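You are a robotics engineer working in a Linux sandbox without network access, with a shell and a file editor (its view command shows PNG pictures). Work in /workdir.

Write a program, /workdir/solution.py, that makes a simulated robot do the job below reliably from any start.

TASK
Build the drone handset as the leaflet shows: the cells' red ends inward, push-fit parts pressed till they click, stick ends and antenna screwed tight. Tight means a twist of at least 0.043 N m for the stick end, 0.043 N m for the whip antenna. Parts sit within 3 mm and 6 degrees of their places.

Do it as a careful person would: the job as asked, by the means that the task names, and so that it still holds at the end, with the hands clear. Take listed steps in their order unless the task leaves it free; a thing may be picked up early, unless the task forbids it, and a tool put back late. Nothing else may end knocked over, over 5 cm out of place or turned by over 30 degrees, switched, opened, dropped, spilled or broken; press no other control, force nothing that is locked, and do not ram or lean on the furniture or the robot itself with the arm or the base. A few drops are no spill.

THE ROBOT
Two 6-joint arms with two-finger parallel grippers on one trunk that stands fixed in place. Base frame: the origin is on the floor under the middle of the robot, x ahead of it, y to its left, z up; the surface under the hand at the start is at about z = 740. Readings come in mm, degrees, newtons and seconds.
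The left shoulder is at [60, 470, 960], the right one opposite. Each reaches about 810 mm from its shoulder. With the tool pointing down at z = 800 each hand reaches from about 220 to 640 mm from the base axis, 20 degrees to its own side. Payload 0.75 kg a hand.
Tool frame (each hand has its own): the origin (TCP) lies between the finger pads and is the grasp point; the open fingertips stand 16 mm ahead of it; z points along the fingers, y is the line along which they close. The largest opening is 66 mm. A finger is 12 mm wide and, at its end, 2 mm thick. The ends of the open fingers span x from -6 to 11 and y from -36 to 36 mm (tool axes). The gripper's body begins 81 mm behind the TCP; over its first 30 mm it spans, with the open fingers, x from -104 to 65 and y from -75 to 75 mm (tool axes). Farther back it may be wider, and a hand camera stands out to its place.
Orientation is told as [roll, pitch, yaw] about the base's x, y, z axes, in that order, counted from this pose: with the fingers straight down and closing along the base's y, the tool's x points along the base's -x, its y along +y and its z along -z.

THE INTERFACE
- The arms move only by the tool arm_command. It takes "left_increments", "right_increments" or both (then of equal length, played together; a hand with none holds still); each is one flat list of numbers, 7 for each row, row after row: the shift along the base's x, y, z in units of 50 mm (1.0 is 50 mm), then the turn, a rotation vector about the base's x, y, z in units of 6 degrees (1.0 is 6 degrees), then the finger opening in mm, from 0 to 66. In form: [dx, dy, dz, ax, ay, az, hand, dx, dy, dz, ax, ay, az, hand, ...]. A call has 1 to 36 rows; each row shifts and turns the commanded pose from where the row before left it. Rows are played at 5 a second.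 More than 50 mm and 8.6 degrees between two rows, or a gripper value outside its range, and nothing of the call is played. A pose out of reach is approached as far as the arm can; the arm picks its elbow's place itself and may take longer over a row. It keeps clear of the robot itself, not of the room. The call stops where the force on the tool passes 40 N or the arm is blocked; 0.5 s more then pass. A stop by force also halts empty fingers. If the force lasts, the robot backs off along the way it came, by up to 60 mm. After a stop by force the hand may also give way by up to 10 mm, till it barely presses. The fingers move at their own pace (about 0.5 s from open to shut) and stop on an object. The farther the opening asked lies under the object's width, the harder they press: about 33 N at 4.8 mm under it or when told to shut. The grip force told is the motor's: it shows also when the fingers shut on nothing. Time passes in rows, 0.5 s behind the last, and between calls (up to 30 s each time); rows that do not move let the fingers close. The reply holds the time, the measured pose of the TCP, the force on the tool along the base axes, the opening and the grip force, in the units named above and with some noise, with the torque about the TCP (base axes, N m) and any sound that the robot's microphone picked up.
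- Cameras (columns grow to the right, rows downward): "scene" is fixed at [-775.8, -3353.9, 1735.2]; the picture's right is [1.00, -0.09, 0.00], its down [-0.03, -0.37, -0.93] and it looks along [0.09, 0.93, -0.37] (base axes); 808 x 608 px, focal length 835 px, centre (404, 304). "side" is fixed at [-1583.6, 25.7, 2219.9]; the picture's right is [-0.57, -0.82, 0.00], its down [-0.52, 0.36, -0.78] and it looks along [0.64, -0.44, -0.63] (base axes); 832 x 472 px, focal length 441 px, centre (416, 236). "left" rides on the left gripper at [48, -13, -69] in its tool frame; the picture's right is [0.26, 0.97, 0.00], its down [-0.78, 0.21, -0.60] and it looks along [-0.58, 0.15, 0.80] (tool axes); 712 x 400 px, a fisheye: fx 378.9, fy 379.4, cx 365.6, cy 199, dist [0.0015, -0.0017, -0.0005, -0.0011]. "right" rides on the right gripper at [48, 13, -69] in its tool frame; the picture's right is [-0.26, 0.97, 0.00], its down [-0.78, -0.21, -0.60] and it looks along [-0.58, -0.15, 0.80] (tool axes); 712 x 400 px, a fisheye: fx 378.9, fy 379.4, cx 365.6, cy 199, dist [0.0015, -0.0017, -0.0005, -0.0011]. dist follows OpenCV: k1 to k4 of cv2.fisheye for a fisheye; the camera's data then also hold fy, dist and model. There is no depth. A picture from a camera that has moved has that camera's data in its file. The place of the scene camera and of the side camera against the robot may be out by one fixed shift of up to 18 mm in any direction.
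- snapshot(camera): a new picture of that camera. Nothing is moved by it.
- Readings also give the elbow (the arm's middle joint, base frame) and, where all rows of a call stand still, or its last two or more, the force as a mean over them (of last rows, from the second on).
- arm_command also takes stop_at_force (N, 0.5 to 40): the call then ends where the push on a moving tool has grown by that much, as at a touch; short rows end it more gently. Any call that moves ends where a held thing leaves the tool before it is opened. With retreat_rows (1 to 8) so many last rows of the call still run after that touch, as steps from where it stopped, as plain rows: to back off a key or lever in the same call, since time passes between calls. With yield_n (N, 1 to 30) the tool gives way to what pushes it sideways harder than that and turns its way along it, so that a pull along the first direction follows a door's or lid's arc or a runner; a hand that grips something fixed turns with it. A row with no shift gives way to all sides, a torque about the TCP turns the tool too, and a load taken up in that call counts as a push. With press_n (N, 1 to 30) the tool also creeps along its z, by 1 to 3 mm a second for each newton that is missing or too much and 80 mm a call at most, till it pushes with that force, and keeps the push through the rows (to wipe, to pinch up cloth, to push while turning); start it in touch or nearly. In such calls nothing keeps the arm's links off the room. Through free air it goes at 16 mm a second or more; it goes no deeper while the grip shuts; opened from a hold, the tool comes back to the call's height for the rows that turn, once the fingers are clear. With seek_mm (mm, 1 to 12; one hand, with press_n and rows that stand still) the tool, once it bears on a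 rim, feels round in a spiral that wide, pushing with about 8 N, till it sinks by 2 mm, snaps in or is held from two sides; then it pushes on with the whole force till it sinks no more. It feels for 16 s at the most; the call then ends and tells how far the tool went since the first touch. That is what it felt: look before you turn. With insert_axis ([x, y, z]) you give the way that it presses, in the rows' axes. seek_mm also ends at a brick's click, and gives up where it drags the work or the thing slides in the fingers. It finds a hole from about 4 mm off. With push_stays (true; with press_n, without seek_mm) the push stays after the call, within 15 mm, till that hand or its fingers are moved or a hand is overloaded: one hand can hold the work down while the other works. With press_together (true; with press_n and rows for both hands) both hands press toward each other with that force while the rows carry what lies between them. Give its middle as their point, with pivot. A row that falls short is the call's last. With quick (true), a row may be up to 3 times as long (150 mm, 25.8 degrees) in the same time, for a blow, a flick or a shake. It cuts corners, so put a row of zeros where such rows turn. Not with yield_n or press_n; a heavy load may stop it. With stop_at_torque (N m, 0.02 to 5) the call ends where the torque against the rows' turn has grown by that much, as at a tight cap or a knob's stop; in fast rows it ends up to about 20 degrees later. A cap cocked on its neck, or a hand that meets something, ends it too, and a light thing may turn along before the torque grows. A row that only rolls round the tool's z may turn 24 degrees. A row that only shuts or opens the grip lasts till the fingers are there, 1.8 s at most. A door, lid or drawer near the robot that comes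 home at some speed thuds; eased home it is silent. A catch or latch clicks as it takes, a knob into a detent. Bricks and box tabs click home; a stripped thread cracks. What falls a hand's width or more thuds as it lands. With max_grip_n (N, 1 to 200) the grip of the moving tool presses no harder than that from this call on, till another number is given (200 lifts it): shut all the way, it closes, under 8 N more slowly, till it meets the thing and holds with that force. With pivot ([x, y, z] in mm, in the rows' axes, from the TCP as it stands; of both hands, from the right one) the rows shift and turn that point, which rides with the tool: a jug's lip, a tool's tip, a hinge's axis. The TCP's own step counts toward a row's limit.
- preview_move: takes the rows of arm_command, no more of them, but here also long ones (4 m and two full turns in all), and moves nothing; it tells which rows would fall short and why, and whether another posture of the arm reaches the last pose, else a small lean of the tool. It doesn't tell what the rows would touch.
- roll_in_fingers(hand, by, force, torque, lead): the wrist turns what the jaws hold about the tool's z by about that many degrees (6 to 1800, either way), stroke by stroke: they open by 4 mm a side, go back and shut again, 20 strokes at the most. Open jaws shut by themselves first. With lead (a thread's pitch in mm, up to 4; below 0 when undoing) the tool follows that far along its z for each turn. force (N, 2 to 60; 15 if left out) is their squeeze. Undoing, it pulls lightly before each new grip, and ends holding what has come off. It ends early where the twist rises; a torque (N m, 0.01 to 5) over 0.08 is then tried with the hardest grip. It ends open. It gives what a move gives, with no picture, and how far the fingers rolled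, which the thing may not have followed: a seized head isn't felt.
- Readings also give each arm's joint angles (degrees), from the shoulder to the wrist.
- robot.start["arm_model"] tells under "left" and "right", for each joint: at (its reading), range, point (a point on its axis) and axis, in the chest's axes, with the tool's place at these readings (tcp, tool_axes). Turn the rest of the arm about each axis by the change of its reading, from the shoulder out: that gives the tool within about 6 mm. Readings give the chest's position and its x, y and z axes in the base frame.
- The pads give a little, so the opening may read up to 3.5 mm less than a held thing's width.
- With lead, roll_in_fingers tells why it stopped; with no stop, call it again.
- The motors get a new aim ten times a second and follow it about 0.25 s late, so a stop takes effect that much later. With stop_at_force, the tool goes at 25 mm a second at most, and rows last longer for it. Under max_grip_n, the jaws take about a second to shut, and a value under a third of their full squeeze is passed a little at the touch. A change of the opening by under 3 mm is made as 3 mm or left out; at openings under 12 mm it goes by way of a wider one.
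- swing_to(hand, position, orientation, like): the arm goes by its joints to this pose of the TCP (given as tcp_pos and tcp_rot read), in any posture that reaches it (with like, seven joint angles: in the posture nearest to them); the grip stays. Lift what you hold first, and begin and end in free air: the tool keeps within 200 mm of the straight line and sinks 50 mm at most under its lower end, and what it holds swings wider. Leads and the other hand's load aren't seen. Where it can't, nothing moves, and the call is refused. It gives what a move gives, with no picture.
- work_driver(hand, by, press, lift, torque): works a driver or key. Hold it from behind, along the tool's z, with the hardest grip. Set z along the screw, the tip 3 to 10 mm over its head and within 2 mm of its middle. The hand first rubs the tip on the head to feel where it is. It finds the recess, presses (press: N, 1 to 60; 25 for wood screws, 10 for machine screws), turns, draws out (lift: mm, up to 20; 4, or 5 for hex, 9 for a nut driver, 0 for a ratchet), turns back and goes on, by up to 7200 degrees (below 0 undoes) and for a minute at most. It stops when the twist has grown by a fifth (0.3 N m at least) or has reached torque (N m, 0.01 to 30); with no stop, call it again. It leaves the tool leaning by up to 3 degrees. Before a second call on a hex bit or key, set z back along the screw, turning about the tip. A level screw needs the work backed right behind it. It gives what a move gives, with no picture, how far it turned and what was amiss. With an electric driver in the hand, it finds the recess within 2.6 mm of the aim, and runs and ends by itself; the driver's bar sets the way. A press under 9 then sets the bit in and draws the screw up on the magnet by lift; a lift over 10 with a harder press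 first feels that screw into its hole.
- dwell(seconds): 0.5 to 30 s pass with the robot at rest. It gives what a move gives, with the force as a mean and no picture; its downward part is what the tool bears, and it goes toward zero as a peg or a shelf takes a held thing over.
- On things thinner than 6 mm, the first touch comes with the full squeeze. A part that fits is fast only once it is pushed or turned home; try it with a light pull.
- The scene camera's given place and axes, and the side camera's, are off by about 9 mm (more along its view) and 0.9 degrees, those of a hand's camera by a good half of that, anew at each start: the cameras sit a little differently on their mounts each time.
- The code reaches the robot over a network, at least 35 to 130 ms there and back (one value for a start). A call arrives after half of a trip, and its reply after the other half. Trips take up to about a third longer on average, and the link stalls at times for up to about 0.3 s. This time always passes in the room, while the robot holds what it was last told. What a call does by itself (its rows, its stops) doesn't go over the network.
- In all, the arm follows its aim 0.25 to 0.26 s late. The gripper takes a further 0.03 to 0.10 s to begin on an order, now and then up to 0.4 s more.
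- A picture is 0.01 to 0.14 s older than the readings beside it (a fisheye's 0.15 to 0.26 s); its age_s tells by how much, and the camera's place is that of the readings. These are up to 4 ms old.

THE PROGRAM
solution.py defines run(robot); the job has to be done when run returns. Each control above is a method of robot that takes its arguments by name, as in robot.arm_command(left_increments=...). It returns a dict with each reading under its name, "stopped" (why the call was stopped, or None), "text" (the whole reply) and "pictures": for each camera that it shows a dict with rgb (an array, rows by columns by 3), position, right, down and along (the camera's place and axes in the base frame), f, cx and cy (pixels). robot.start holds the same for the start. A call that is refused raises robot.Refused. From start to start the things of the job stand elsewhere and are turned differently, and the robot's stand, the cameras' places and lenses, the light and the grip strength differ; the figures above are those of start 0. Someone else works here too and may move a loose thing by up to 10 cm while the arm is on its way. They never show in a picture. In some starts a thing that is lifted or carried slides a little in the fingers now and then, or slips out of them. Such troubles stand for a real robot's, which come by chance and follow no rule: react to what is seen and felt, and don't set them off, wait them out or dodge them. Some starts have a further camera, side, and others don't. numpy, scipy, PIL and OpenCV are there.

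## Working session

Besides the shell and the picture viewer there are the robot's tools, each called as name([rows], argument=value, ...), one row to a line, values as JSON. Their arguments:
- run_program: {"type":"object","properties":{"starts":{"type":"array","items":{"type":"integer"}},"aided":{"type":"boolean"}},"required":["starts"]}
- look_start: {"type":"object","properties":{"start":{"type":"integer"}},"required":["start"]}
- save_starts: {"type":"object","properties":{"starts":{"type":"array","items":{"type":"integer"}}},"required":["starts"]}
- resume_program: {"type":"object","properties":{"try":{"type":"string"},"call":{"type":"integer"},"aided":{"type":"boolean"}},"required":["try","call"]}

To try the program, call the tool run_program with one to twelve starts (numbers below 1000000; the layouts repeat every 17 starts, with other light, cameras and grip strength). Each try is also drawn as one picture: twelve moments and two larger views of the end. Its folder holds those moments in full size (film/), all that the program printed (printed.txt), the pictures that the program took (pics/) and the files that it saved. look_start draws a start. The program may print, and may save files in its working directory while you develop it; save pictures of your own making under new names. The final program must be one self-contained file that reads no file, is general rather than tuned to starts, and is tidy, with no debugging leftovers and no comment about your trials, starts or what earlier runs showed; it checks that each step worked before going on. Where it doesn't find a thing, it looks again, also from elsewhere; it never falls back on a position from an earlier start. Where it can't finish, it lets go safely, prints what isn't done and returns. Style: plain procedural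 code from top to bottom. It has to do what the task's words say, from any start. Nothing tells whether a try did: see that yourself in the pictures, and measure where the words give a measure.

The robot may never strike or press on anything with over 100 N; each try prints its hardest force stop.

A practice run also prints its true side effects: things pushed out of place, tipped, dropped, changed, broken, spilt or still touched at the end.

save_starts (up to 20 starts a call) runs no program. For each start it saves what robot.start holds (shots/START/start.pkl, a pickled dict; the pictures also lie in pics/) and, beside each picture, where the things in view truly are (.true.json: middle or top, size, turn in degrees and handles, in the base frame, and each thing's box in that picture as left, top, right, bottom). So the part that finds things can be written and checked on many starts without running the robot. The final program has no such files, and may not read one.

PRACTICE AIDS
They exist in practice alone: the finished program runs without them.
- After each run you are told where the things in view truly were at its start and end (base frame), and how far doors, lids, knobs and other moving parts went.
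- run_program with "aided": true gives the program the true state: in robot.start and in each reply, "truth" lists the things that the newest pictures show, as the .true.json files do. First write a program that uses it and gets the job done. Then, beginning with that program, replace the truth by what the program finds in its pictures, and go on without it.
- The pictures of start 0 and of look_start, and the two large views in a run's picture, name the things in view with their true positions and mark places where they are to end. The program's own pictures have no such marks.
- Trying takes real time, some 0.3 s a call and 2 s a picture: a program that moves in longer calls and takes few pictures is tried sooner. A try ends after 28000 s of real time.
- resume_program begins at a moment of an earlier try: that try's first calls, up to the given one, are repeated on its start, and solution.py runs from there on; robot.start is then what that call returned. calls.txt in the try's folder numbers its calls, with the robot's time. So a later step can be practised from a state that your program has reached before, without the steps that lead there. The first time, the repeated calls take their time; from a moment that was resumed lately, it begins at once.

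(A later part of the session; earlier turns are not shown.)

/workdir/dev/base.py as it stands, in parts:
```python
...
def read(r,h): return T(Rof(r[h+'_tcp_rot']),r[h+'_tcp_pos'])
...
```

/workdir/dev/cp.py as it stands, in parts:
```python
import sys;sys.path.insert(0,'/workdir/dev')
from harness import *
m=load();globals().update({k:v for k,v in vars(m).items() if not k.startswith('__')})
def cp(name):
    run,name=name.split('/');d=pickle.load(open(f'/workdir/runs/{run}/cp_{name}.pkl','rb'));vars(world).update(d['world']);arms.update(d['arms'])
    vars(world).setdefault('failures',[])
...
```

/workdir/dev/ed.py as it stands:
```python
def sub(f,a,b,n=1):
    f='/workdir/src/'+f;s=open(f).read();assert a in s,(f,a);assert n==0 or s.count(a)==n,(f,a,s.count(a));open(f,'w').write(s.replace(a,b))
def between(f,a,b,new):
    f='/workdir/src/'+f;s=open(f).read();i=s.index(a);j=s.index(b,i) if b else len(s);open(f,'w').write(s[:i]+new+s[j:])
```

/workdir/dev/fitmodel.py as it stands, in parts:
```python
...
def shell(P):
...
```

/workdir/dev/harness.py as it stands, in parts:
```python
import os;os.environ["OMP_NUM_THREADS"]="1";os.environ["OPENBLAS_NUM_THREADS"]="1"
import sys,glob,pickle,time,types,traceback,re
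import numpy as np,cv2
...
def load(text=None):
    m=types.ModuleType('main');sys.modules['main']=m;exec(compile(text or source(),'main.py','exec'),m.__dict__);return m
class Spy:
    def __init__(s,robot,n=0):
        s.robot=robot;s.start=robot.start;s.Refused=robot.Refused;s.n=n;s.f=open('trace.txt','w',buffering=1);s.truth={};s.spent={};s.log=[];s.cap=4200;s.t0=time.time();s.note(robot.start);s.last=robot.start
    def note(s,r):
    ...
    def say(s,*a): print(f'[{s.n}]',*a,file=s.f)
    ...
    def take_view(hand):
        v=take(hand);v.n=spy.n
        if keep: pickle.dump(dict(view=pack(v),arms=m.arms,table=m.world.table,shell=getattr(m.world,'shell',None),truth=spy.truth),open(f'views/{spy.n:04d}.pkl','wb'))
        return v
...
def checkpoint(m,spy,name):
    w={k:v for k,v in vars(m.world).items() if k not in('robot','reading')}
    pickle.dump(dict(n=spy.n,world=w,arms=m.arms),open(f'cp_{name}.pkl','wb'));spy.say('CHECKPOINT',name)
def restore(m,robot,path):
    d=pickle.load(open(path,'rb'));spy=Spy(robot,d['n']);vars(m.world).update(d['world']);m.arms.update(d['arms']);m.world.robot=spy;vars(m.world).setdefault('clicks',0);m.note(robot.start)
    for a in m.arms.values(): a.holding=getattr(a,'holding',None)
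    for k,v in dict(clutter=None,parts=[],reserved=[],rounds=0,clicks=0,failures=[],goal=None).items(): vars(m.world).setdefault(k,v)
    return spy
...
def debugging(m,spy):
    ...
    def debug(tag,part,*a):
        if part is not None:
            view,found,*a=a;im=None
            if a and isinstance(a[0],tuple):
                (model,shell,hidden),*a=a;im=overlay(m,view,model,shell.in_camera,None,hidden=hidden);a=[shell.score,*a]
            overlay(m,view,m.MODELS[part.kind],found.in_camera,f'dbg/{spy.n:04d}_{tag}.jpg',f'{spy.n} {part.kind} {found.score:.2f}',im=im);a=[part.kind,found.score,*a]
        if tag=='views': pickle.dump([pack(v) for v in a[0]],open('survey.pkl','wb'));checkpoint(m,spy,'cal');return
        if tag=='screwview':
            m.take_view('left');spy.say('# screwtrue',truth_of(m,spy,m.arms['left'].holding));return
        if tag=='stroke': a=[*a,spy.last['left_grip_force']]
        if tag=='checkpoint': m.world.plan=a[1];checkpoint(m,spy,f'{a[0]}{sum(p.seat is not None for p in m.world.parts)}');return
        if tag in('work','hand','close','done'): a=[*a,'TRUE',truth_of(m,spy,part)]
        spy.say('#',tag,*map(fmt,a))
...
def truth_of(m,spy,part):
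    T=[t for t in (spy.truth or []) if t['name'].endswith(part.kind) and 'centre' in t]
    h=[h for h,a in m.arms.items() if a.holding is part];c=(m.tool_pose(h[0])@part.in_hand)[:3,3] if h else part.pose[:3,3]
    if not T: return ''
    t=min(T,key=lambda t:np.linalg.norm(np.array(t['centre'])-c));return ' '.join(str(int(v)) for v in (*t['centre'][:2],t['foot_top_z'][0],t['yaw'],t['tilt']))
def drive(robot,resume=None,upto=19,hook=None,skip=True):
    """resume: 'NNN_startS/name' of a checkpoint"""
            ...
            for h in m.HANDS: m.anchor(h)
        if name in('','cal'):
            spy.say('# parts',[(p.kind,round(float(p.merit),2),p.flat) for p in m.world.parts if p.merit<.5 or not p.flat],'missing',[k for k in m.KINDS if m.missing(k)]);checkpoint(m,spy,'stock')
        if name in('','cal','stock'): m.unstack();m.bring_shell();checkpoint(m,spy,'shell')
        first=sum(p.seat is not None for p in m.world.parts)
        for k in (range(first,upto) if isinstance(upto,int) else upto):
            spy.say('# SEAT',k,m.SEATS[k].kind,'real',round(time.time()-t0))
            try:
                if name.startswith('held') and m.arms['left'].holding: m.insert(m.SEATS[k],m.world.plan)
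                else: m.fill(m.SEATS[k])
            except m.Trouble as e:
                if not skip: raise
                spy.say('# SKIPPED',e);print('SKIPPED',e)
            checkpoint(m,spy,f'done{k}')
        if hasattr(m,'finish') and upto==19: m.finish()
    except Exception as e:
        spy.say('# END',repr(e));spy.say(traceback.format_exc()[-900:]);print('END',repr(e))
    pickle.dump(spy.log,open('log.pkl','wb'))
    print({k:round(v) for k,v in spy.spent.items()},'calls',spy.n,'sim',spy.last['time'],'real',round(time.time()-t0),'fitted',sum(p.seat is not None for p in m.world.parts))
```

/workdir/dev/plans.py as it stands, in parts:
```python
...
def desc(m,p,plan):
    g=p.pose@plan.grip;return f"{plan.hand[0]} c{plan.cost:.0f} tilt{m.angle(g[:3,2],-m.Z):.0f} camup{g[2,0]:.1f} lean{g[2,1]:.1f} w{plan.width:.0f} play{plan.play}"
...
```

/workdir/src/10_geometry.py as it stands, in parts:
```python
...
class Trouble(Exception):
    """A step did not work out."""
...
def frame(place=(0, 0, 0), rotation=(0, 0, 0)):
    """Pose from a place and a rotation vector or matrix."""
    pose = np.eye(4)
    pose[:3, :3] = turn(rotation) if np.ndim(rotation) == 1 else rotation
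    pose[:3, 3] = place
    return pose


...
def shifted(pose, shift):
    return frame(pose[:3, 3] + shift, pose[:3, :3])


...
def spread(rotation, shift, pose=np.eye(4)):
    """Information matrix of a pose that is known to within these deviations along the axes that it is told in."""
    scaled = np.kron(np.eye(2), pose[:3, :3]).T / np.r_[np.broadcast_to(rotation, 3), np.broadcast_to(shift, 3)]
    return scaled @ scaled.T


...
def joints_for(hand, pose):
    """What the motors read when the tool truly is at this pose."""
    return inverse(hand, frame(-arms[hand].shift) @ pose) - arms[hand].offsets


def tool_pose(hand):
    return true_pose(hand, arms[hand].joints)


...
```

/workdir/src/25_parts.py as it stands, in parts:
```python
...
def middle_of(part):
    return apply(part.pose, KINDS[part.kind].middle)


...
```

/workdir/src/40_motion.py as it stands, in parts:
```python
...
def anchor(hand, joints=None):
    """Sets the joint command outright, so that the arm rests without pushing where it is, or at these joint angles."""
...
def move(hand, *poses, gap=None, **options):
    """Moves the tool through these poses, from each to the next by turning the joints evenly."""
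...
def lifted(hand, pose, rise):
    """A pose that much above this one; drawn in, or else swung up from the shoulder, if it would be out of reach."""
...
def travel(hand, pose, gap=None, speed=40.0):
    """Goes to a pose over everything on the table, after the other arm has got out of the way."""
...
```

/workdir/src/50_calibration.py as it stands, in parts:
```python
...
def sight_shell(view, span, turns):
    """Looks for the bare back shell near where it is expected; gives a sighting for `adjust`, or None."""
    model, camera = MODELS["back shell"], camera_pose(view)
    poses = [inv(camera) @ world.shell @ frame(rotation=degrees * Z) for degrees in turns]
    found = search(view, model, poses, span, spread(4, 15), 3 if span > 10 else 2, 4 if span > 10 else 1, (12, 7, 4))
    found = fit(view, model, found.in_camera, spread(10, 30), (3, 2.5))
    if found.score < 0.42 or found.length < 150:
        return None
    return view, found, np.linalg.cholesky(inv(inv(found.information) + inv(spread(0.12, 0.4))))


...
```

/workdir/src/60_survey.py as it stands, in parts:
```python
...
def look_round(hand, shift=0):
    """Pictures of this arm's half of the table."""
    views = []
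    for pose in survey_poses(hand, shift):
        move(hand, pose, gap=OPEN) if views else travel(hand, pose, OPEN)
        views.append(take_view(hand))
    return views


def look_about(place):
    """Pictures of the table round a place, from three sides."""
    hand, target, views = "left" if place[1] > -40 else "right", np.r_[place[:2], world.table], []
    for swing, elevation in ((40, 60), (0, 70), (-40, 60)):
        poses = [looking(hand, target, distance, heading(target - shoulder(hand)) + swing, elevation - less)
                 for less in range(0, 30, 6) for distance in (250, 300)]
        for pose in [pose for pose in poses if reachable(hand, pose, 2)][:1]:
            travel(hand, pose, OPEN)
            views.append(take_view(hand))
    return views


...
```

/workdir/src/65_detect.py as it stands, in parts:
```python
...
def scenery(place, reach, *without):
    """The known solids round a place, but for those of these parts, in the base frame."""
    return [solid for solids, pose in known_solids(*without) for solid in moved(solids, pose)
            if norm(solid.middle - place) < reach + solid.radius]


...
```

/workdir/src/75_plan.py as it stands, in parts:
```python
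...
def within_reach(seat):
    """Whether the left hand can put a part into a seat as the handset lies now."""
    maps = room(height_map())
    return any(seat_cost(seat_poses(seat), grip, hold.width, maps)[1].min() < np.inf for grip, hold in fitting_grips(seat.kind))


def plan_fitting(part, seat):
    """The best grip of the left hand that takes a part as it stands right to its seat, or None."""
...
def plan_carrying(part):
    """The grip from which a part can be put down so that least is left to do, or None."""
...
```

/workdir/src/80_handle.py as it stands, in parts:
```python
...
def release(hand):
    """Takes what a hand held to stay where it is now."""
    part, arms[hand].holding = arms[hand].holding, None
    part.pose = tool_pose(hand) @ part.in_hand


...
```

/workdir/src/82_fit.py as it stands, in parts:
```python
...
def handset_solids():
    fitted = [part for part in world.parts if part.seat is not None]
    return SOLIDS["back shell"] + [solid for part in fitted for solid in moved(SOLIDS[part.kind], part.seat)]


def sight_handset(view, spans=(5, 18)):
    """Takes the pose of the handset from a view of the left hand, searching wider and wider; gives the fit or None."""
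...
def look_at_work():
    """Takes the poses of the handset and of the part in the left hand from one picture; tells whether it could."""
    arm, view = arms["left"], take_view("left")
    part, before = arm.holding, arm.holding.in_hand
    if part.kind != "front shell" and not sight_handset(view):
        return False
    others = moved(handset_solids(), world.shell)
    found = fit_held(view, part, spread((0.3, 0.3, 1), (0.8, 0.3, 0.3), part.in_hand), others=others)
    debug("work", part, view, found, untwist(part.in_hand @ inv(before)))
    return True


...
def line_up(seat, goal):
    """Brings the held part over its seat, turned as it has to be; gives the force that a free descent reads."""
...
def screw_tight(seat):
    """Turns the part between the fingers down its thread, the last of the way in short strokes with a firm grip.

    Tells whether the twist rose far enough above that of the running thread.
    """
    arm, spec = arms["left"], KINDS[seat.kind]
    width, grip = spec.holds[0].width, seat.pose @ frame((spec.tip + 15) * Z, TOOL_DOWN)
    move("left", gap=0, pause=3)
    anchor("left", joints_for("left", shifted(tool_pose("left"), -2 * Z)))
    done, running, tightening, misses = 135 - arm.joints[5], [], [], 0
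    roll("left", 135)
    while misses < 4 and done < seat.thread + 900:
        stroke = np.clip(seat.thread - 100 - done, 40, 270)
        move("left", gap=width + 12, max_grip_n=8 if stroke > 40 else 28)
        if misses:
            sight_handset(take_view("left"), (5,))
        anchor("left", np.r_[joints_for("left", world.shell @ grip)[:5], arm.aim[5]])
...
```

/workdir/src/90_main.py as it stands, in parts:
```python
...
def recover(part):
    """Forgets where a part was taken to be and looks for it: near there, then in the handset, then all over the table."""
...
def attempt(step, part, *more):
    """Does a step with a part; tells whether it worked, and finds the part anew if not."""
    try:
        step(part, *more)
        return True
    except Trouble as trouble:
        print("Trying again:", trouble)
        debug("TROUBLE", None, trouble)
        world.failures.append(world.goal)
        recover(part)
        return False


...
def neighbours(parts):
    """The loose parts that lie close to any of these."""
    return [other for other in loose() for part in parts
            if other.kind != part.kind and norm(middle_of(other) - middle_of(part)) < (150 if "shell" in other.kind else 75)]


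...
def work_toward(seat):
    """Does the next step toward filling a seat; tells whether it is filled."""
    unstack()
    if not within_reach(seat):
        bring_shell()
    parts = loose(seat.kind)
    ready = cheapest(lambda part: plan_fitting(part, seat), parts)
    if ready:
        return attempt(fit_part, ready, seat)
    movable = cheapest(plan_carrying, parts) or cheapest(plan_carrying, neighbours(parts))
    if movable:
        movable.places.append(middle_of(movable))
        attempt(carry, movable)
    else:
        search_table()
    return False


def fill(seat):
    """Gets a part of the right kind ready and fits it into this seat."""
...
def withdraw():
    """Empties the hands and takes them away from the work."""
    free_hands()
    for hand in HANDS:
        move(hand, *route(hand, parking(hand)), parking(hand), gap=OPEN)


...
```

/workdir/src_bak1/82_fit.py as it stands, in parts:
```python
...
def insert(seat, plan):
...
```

```bash
cd /workdir && cat > /tmp/e6.py <<'E'
import sys;sys.path.insert(0,'/workdir/dev')
from ed import *
sub('82_fit.py','''    sight_handset(view)
    others = scenery(''','''    sight_handset(view)
    part.pose = world.shell @ part.seat
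    others = scenery(''')
sub('82_fit.py','''    move("left", gap=0, pause=3)
    anchor("left", joints_for("left", shifted(tool_pose''','''    anchor("left", joints_for("left", shifted(tool_pose''')
sub('90_main.py','''    if movable:
        movable.places.append(middle_of(movable))
        attempt''','''    if movable:
        if movable.kind != seat.kind:
            movable.places.append(middle_of(movable))
        attempt''')
sub('60_survey.py','for less in range(0, 30, 6) for distance in (250, 300)]','for distance in (230, 270, 320, 380) for less in range(0, 36, 6)]')
sub('60_survey.py','''            views.append(take_view(hand))
    return views


def find_shell''','''            views.append(take_view(hand))
    if not views:
        raise Trouble("a place on the table could not be looked at")
    return views


def find_shell''')
sub('90_main.py','''        debug("TROUBLE", None, trouble)
        world.failures.append(world.goal)
        recover(part)
        return False''','''        debug("TROUBLE", None, trouble)
    world.failures.append(world.goal)
    recover(part)
    return False''')
sub('50_calibration.py','    return view, found, np.linalg.cholesky(inv(inv(found.information) + inv(spread(0.12, 0.4))))',
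'''    weight = np.linalg.cholesky(inv(inv(found.information) + inv(spread(0.12, 0.4))))
    return Record(hand=view.hand, joints=view.joints), found, weight''')
s=open('/workdir/dev/harness.py').read()
s=s.replace("""        if tag=='screwview':
            m.take_view('left');spy.say('# screwtrue',truth_of(m,spy,m.arms['left'].holding));return
        if tag=='stroke': a=[*a,spy.last['left_grip_force']]
        if tag=='checkpoint': m.world.plan=a[1];checkpoint(m,spy,f'{a[0]}{sum(p.seat is not None for p in m.world.parts)}');return
""","""        if tag=='held': return
        if tag=='stray':
            part,views,choices,best=a;w={k:v for k,v in vars(m.world).items() if k not in('robot','reading')}
            pickle.dump(dict(part=part,views=[v.n for v in views],world=w,arms=m.arms,best=best,truth=spy.truth),open(f'stray_{spy.n}.pkl','wb'))
            a=[part.kind,[(round(float(p.edges),2),round(float(p.colours),2)) for p in sorted(choices,key=lambda p:-p.merit)[:3]],m.middle_of(best),best.pose[2,:3],best.flat,'TRUE',truth_of(m,spy,best)]
""")
s=s.replace("""                if name.startswith('held') and m.arms['left'].holding: m.insert(m.SEATS[k],m.world.plan)
                else: m.fill(m.SEATS[k])""","""                m.fill(m.SEATS[k])""")
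s=s.replace("if hasattr(m,'finish') and upto==19: m.finish()","if upto==19: m.withdraw()")
s=s.replace("failures=[],goal=None)","failures=[],doubts=[],goal=(None,None))")
s=s.replace("'fitted',sum(p.seat is not None for p in m.world.parts))","'fitted',sum(p.seat is not None for p in m.world.parts),m.world.doubts,'rss',resource.getrusage(0).ru_maxrss//1024,'cpu',round(time.process_time()))")
s=s.replace("import sys,glob,","import resource,sys,glob,").replace("s.cap=4200","s.cap=6000")
s+='''
def drops(plan):
    """plan: {start-independent seat index: 'table'|'shell'}; opens the fingers once for each"""
    def hook(m,spy):
        rng=np.random.default_rng(int(abs(spy.start['left_tcp_pos'][0])*10));todo=dict(plan(rng));line_up=m.line_up
        spy.say('# drops',todo)
        def dropping(seat,goal):
            k=[i for i,s in enumerate(m.SEATS) if s is seat][0];how=todo.pop(k,None);part=m.arms['left'].holding
            if how:
                if how=='shell':
                    pose=m.world.shell@m.shifted(goal,np.r_[rng.uniform(-14,14,2),0]);tall=max(s.starts[:,2].max() for s in m.handset_solids());pose[2,3]=m.world.table+tall+8
                    m.travel('left',pose@m.inv(part.in_hand))
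                else: m.move('left',m.lifted('left',m.tool_pose('left'),15)@m.frame(rotation=-rng.uniform(0,35)*m.Y))
                spy.say('# FORCED DROP',how);m.move('left',gap=min(66,m.arms['left'].gap+25),pause=3);m.move('left',m.lifted('left',m.tool_pose('left'),25));m.move('left',gap=0,pause=4)
                m.release('left');raise m.Trouble('forced')
            return line_up(seat,goal)
        m.line_up=dropping
    return hook
'''
open('/workdir/dev/harness.py','w').write(s)
E
python3 /tmp/e6.py; cat > /tmp/t.py <<'E'
import sys;sys.path.insert(0,'/workdir/dev')
from cp import *
from plans import desc
m.debug=lambda *a:None
for run,c in (('040_start4','shell'),('040_start2','shell'),('040_start3','shell')):
    cp(f'{run}/{c}');print(run);world.failures=[]
    for p in list(world.parts):
        seat=[x for x in m.SEATS if x.kind==p.kind][0];out=f'{p.kind} {p.pose[:2,3].round()}: ';t=time.time();keep=p.pose,p.flat
        for k in range(4):
            f=m.plan_fitting(p,seat)
            if f: out+=f'FIT c{f.cost:.0f} play{f.play}';break
            c=m.plan_carrying(p)
            if not c: out+='STUCK '+str([q.kind for q in m.neighbours([p])]);break
            out+=desc(m,p,c)+f' -> {c.place[:2,3].round()}{"U" if c.place[2,2]>.9 else "L"} | ';p.pose=c.place;p.flat=True;p.places.append(m.middle_of(p))
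        if k: print(out,f'{time.time()-t:.1f}s')
        p.pose,p.flat=keep
    t=time.time();print([m.within_reach(s) for s in SEATS].count(False),time.time()-t)
E
python3 /tmp/t.py | cut -c1-220
```

```text
040_start4
display [ 421. -374.]: r c28 tilt30 camup-0.5 lean0.0 w26 play7.0 -> [364.  72.]U | FIT c6 play7.0 1.2s
fan [ 334. -274.]: r c19 tilt15 camup-0.3 lean-0.0 w23 play7.0 -> [316.  56.]U | FIT c6 play7.0 1.1s
cell [ 401. -232.]: r c21 tilt15 camup-0.3 lean0.0 w18 play7.0 -> [348.  40.]U | FIT c25 play7.0 0.8s
cell [ 281. -244.]: r c46 tilt19 camup-0.3 lean0.2 w18 play7.0 -> [332.  24.]U | FIT c22 play7.0 1.0s
speaker [ 282. -304.]: r c21 tilt15 camup-0.3 lean0.0 w26 play7.0 -> [316.  40.]U | FIT c78 play7.0 0.6s
switch [ 290. -163.]: r c163 tilt0 camup0.0 lean0.0 w14 play7.0 -> [331. -55.]L | l c19 tilt49 camup-0.8 lean-0.0 w14 play7.0 -> [316.  56.]U | FIT c18 play7.0 8.7s
switch [ 423. -295.]: r c168 tilt0 camup0.0 lean-0.0 w14 play7.0 -> [410. -46.]L | l c20 tilt49 camup-0.8 lean0.0 w14 play7.0 -> [316.  56.]U | FIT c18 play7.0 5.2s
switch [ 694. -194.]: r c220 tilt40 camup-0.6 lean-0.0 w14 play7.0 -> [444. -23.]L | l c21 tilt49 camup-0.8 lean0.0 w14 play7.0 -> [316.  56.]U | FIT c18 play7.0 2.9s
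knob [ 510. -347.]: r c24 tilt15 camup-0.3 lean0.0 w17 play7.0 -> [316.  56.]U | FIT c2 play7.0 0.5s
knob [ 662. -138.]: r c44 tilt40 camup-0.6 lean-0.0 w17 play7.0 -> [348.  72.]U | FIT c2 play7.0 0.6s
stick end [ 338. -199.]: r c26 tilt49 camup-0.8 lean-0.0 w13 play7.0 -> [316.  56.]U | FIT c1 play7.0 1.1s
stick end [601. -21.]: r c230 tilt50 camup-0.7 lean-0.2 w23 play7.0 -> [364.  88.]U | FIT c1 play7.0 2.2s
antenna [ 488. -285.]: r c21 tilt15 camup-0.3 lean-0.0 w11 play7.0 -> [316.  56.]U | FIT c0 play7.0 1.1s
gimbal [623.  26.]: l c97 tilt42 camup0.7 lean0.0 w4 play7.0 -> [396. 376.]U | FIT c7 play7.0 1.2s
switch [ 579. -368.]: r c193 tilt12 camup0.0 lean-0.2 w14 play7.0 -> [343. -54.]L | l c19 tilt49 camup-0.8 lean-0.0 w14 play7.0 -> [316.  56.]U | FIT c18 play7.0 3.6s
radio module [ 338. -330.]: r c22 tilt15 camup-0.3 lean0.0 w28 play7.0 -> [316.  40.]U | FIT c7 play7.0 0.6s
0 0.791271448135376
040_start2
speaker [ 475. -357.]: r c32 tilt15 camup-0.3 lean-0.0 w26 play7.0 -> [316.  24.]U | FIT c80 play7.0 0.8s
switch [ 467. -202.]: r c166 tilt15 camup-0.3 lean0.0 w14 play7.0 -> [315.   9.]L | l c22 tilt49 camup-0.8 lean0.0 w14 play7.0 -> [428. 168.]U | FIT c18 play7.0 5.7s
switch [304. -76.]: r c59 tilt40 camup-0.6 lean-0.0 w6 play4.5 -> [316.  24.]U | FIT c17 play7.0 1.3s
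knob [464. -80.]: r c16 tilt15 camup-0.3 lean0.0 w17 play7.0 -> [316.  24.]U | FIT c4 play7.0 0.7s
knob [ 414. -293.]: r c22 tilt15 camup-0.3 lean0.0 w17 play7.0 -> [316.  24.]U | FIT c4 play7.0 0.7s
stick end [407. 135.]: l c65 tilt42 camup0.7 lean-0.0 w13 play3.0 -> [412. 152.]U | FIT c0 play7.0 4.4s
antenna [ 544. -284.]: r c24 tilt0 camup0.0 lean-0.0 w11 play7.0 -> [316.  24.]U | FIT c1 play7.0 1.2s
display [ 705. -261.]: r c56 tilt30 camup-0.5 lean0.0 w38 play7.0 -> [444.  56.]U | FIT c13 play7.0 0.5s
stick end [ 581. -220.]: r c319 tilt32 camup0.5 lean0.2 w20 play3.0 -> [ 332. -146.]L | l c33 tilt49 camup-0.8 lean0.0 w13 play7.0 -> [428. 168.]U | FIT c1 play7.0 3.6s
switch [ 426. -163.]: r c28 tilt49 camup-0.8 lean0.0 w14 play7.0 -> [316.  24.]U | FIT c17 play7.0 1.2s
fan [ 329. -189.]: r c20 tilt15 camup-0.3 lean-0.0 w23 play7.0 -> [316.  24.]U | FIT c5 play7.0 0.5s
radio module [ 475. -269.]: r c31 tilt15 camup-0.3 lean0.0 w28 play7.0 -> [316.  24.]U | FIT c6 play7.0 0.5s
0 0.6498000621795654
040_start3
display [ 268. -131.]: r c24 tilt15 camup-0.3 lean0.0 w38 play7.0 -> [316. -24.]U | FIT c12 play7.0 0.6s
fan [ 434. -203.]: r c19 tilt30 camup-0.5 lean-0.0 w23 play7.0 -> [332. 104.]U | FIT c6 play7.0 0.6s
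cell [ 380. -222.]: r c29 tilt30 camup-0.5 lean-0.0 w18 play7.0 -> [428.  56.]U | FIT c40 play7.0 1.1s
cell [631. 155.]: l c47 tilt40 camup-0.6 lean-0.0 w18 play7.0 -> [572. 280.]U | FIT c39 play7.0 1.8s
switch [566.  38.]: l c189 tilt40 camup-0.6 lean0.0 w14 play7.0 -> [393. 112.]L | l c16 tilt49 camup-0.8 lean0.0 w14 play7.0 -> [332. 136.]U | FIT c19 play7.0 5.8s
switch [ 500. -351.]: r c184 tilt0 camup0.0 lean0.0 w14 play7.0 -> [377. -55.]L | l c20 tilt49 camup-0.8 lean0.0 w14 play7.0 -> [364. 104.]U | FIT c19 play7.0 3.0s
switch [579. 102.]: l c114 tilt38 camup0.5 lean0.4 w6 play7.0 -> [364. 120.]U | FIT c18 play7.0 2.6s
switch [ 680. -299.]: r c223 tilt30 camup-0.5 lean0.0 w48 play7.0 -> [459. -11.]L | l c20 tilt49 camup-0.8 lean-0.0 w14 play7.0 -> [364. 104.]U | FIT c18 play7.0 3.0s
knob [ 454. -312.]: r c23 tilt30 camup-0.5 lean0.0 w17 play7.0 -> [332. 104.]U | FIT c4 play7.0 0.8s
knob [ 346. -300.]: r c22 tilt30 camup-0.5 lean0.0 w17 play7.0 -> [332. 104.]U | FIT c4 play7.0 1.1s
stick end [369.  15.]: l c168 tilt0 camup-0.0 lean-0.0 w13 play4.5 -> [315.  -2.]L | l c18 tilt49 camup-0.8 lean-0.0 w13 play7.0 -> [316. 104.]U | FIT c1 play7.0 16.8s
stick end [597. -25.]: r c54 tilt42 camup0.7 lean0.0 w13 play7.0 -> [316. 104.]U | FIT c1 play7.0 0.8s
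antenna [ 494. -283.]: r c22 tilt30 camup-0.5 lean0.0 w11 play7.0 -> [364. 104.]U | FIT c0 play7.0 1.1s
radio module [559. 140.]: l c19 tilt15 camup-0.3 lean-0.0 w28 play7.0 -> [364. 104.]U | FIT c5 play7.0 1.1s
0 0.6713066101074219
```

```bash
cd /workdir && free -m | head -2 && python3 - <<'E'
import pickle
for s in (12,13): print(s,pickle.load(open(f'shots/{s}/start.pkl','rb'))['left_tcp_pos'])
E
cat > solution.py <<'E'
import sys;sys.path.insert(0,'/workdir/dev')
from harness import *
def run(robot):
    x=robot.start['left_tcp_pos'];near=lambda s:np.abs(np.array(pickle.load(open(f'/workdir/shots/{s}/start.pkl','rb'))['left_tcp_pos'])-x).max()<.6
    a={1:'shell',2:'table',3:'shell',6:'shell',7:'shell',11:'table',14:'shell',16:'shell',18:'table'}
    b={0:'shell',1:'table',2:'shell',3:'table',4:'shell',9:'shell',12:'shell',13:'shell',15:'table',18:'shell'}
    drive(robot,hook=drops(lambda r:a) if near(12) else drops(lambda r:b) if near(13) else None)
E
(while true; do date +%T; free -m | sed -n 2p; top -bn1 | sed -n 8,12p | cut -c1-80; sleep 240; done > /tmp/mon.txt 2>&1 &)
```

```text
               total        used        free      shared  buff/cache   available
Mem:            3984         357        3535          13         332        3627
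12 [377.5, 178.3, 983.7]
13 [390.7, 434.0, 994.9]
```

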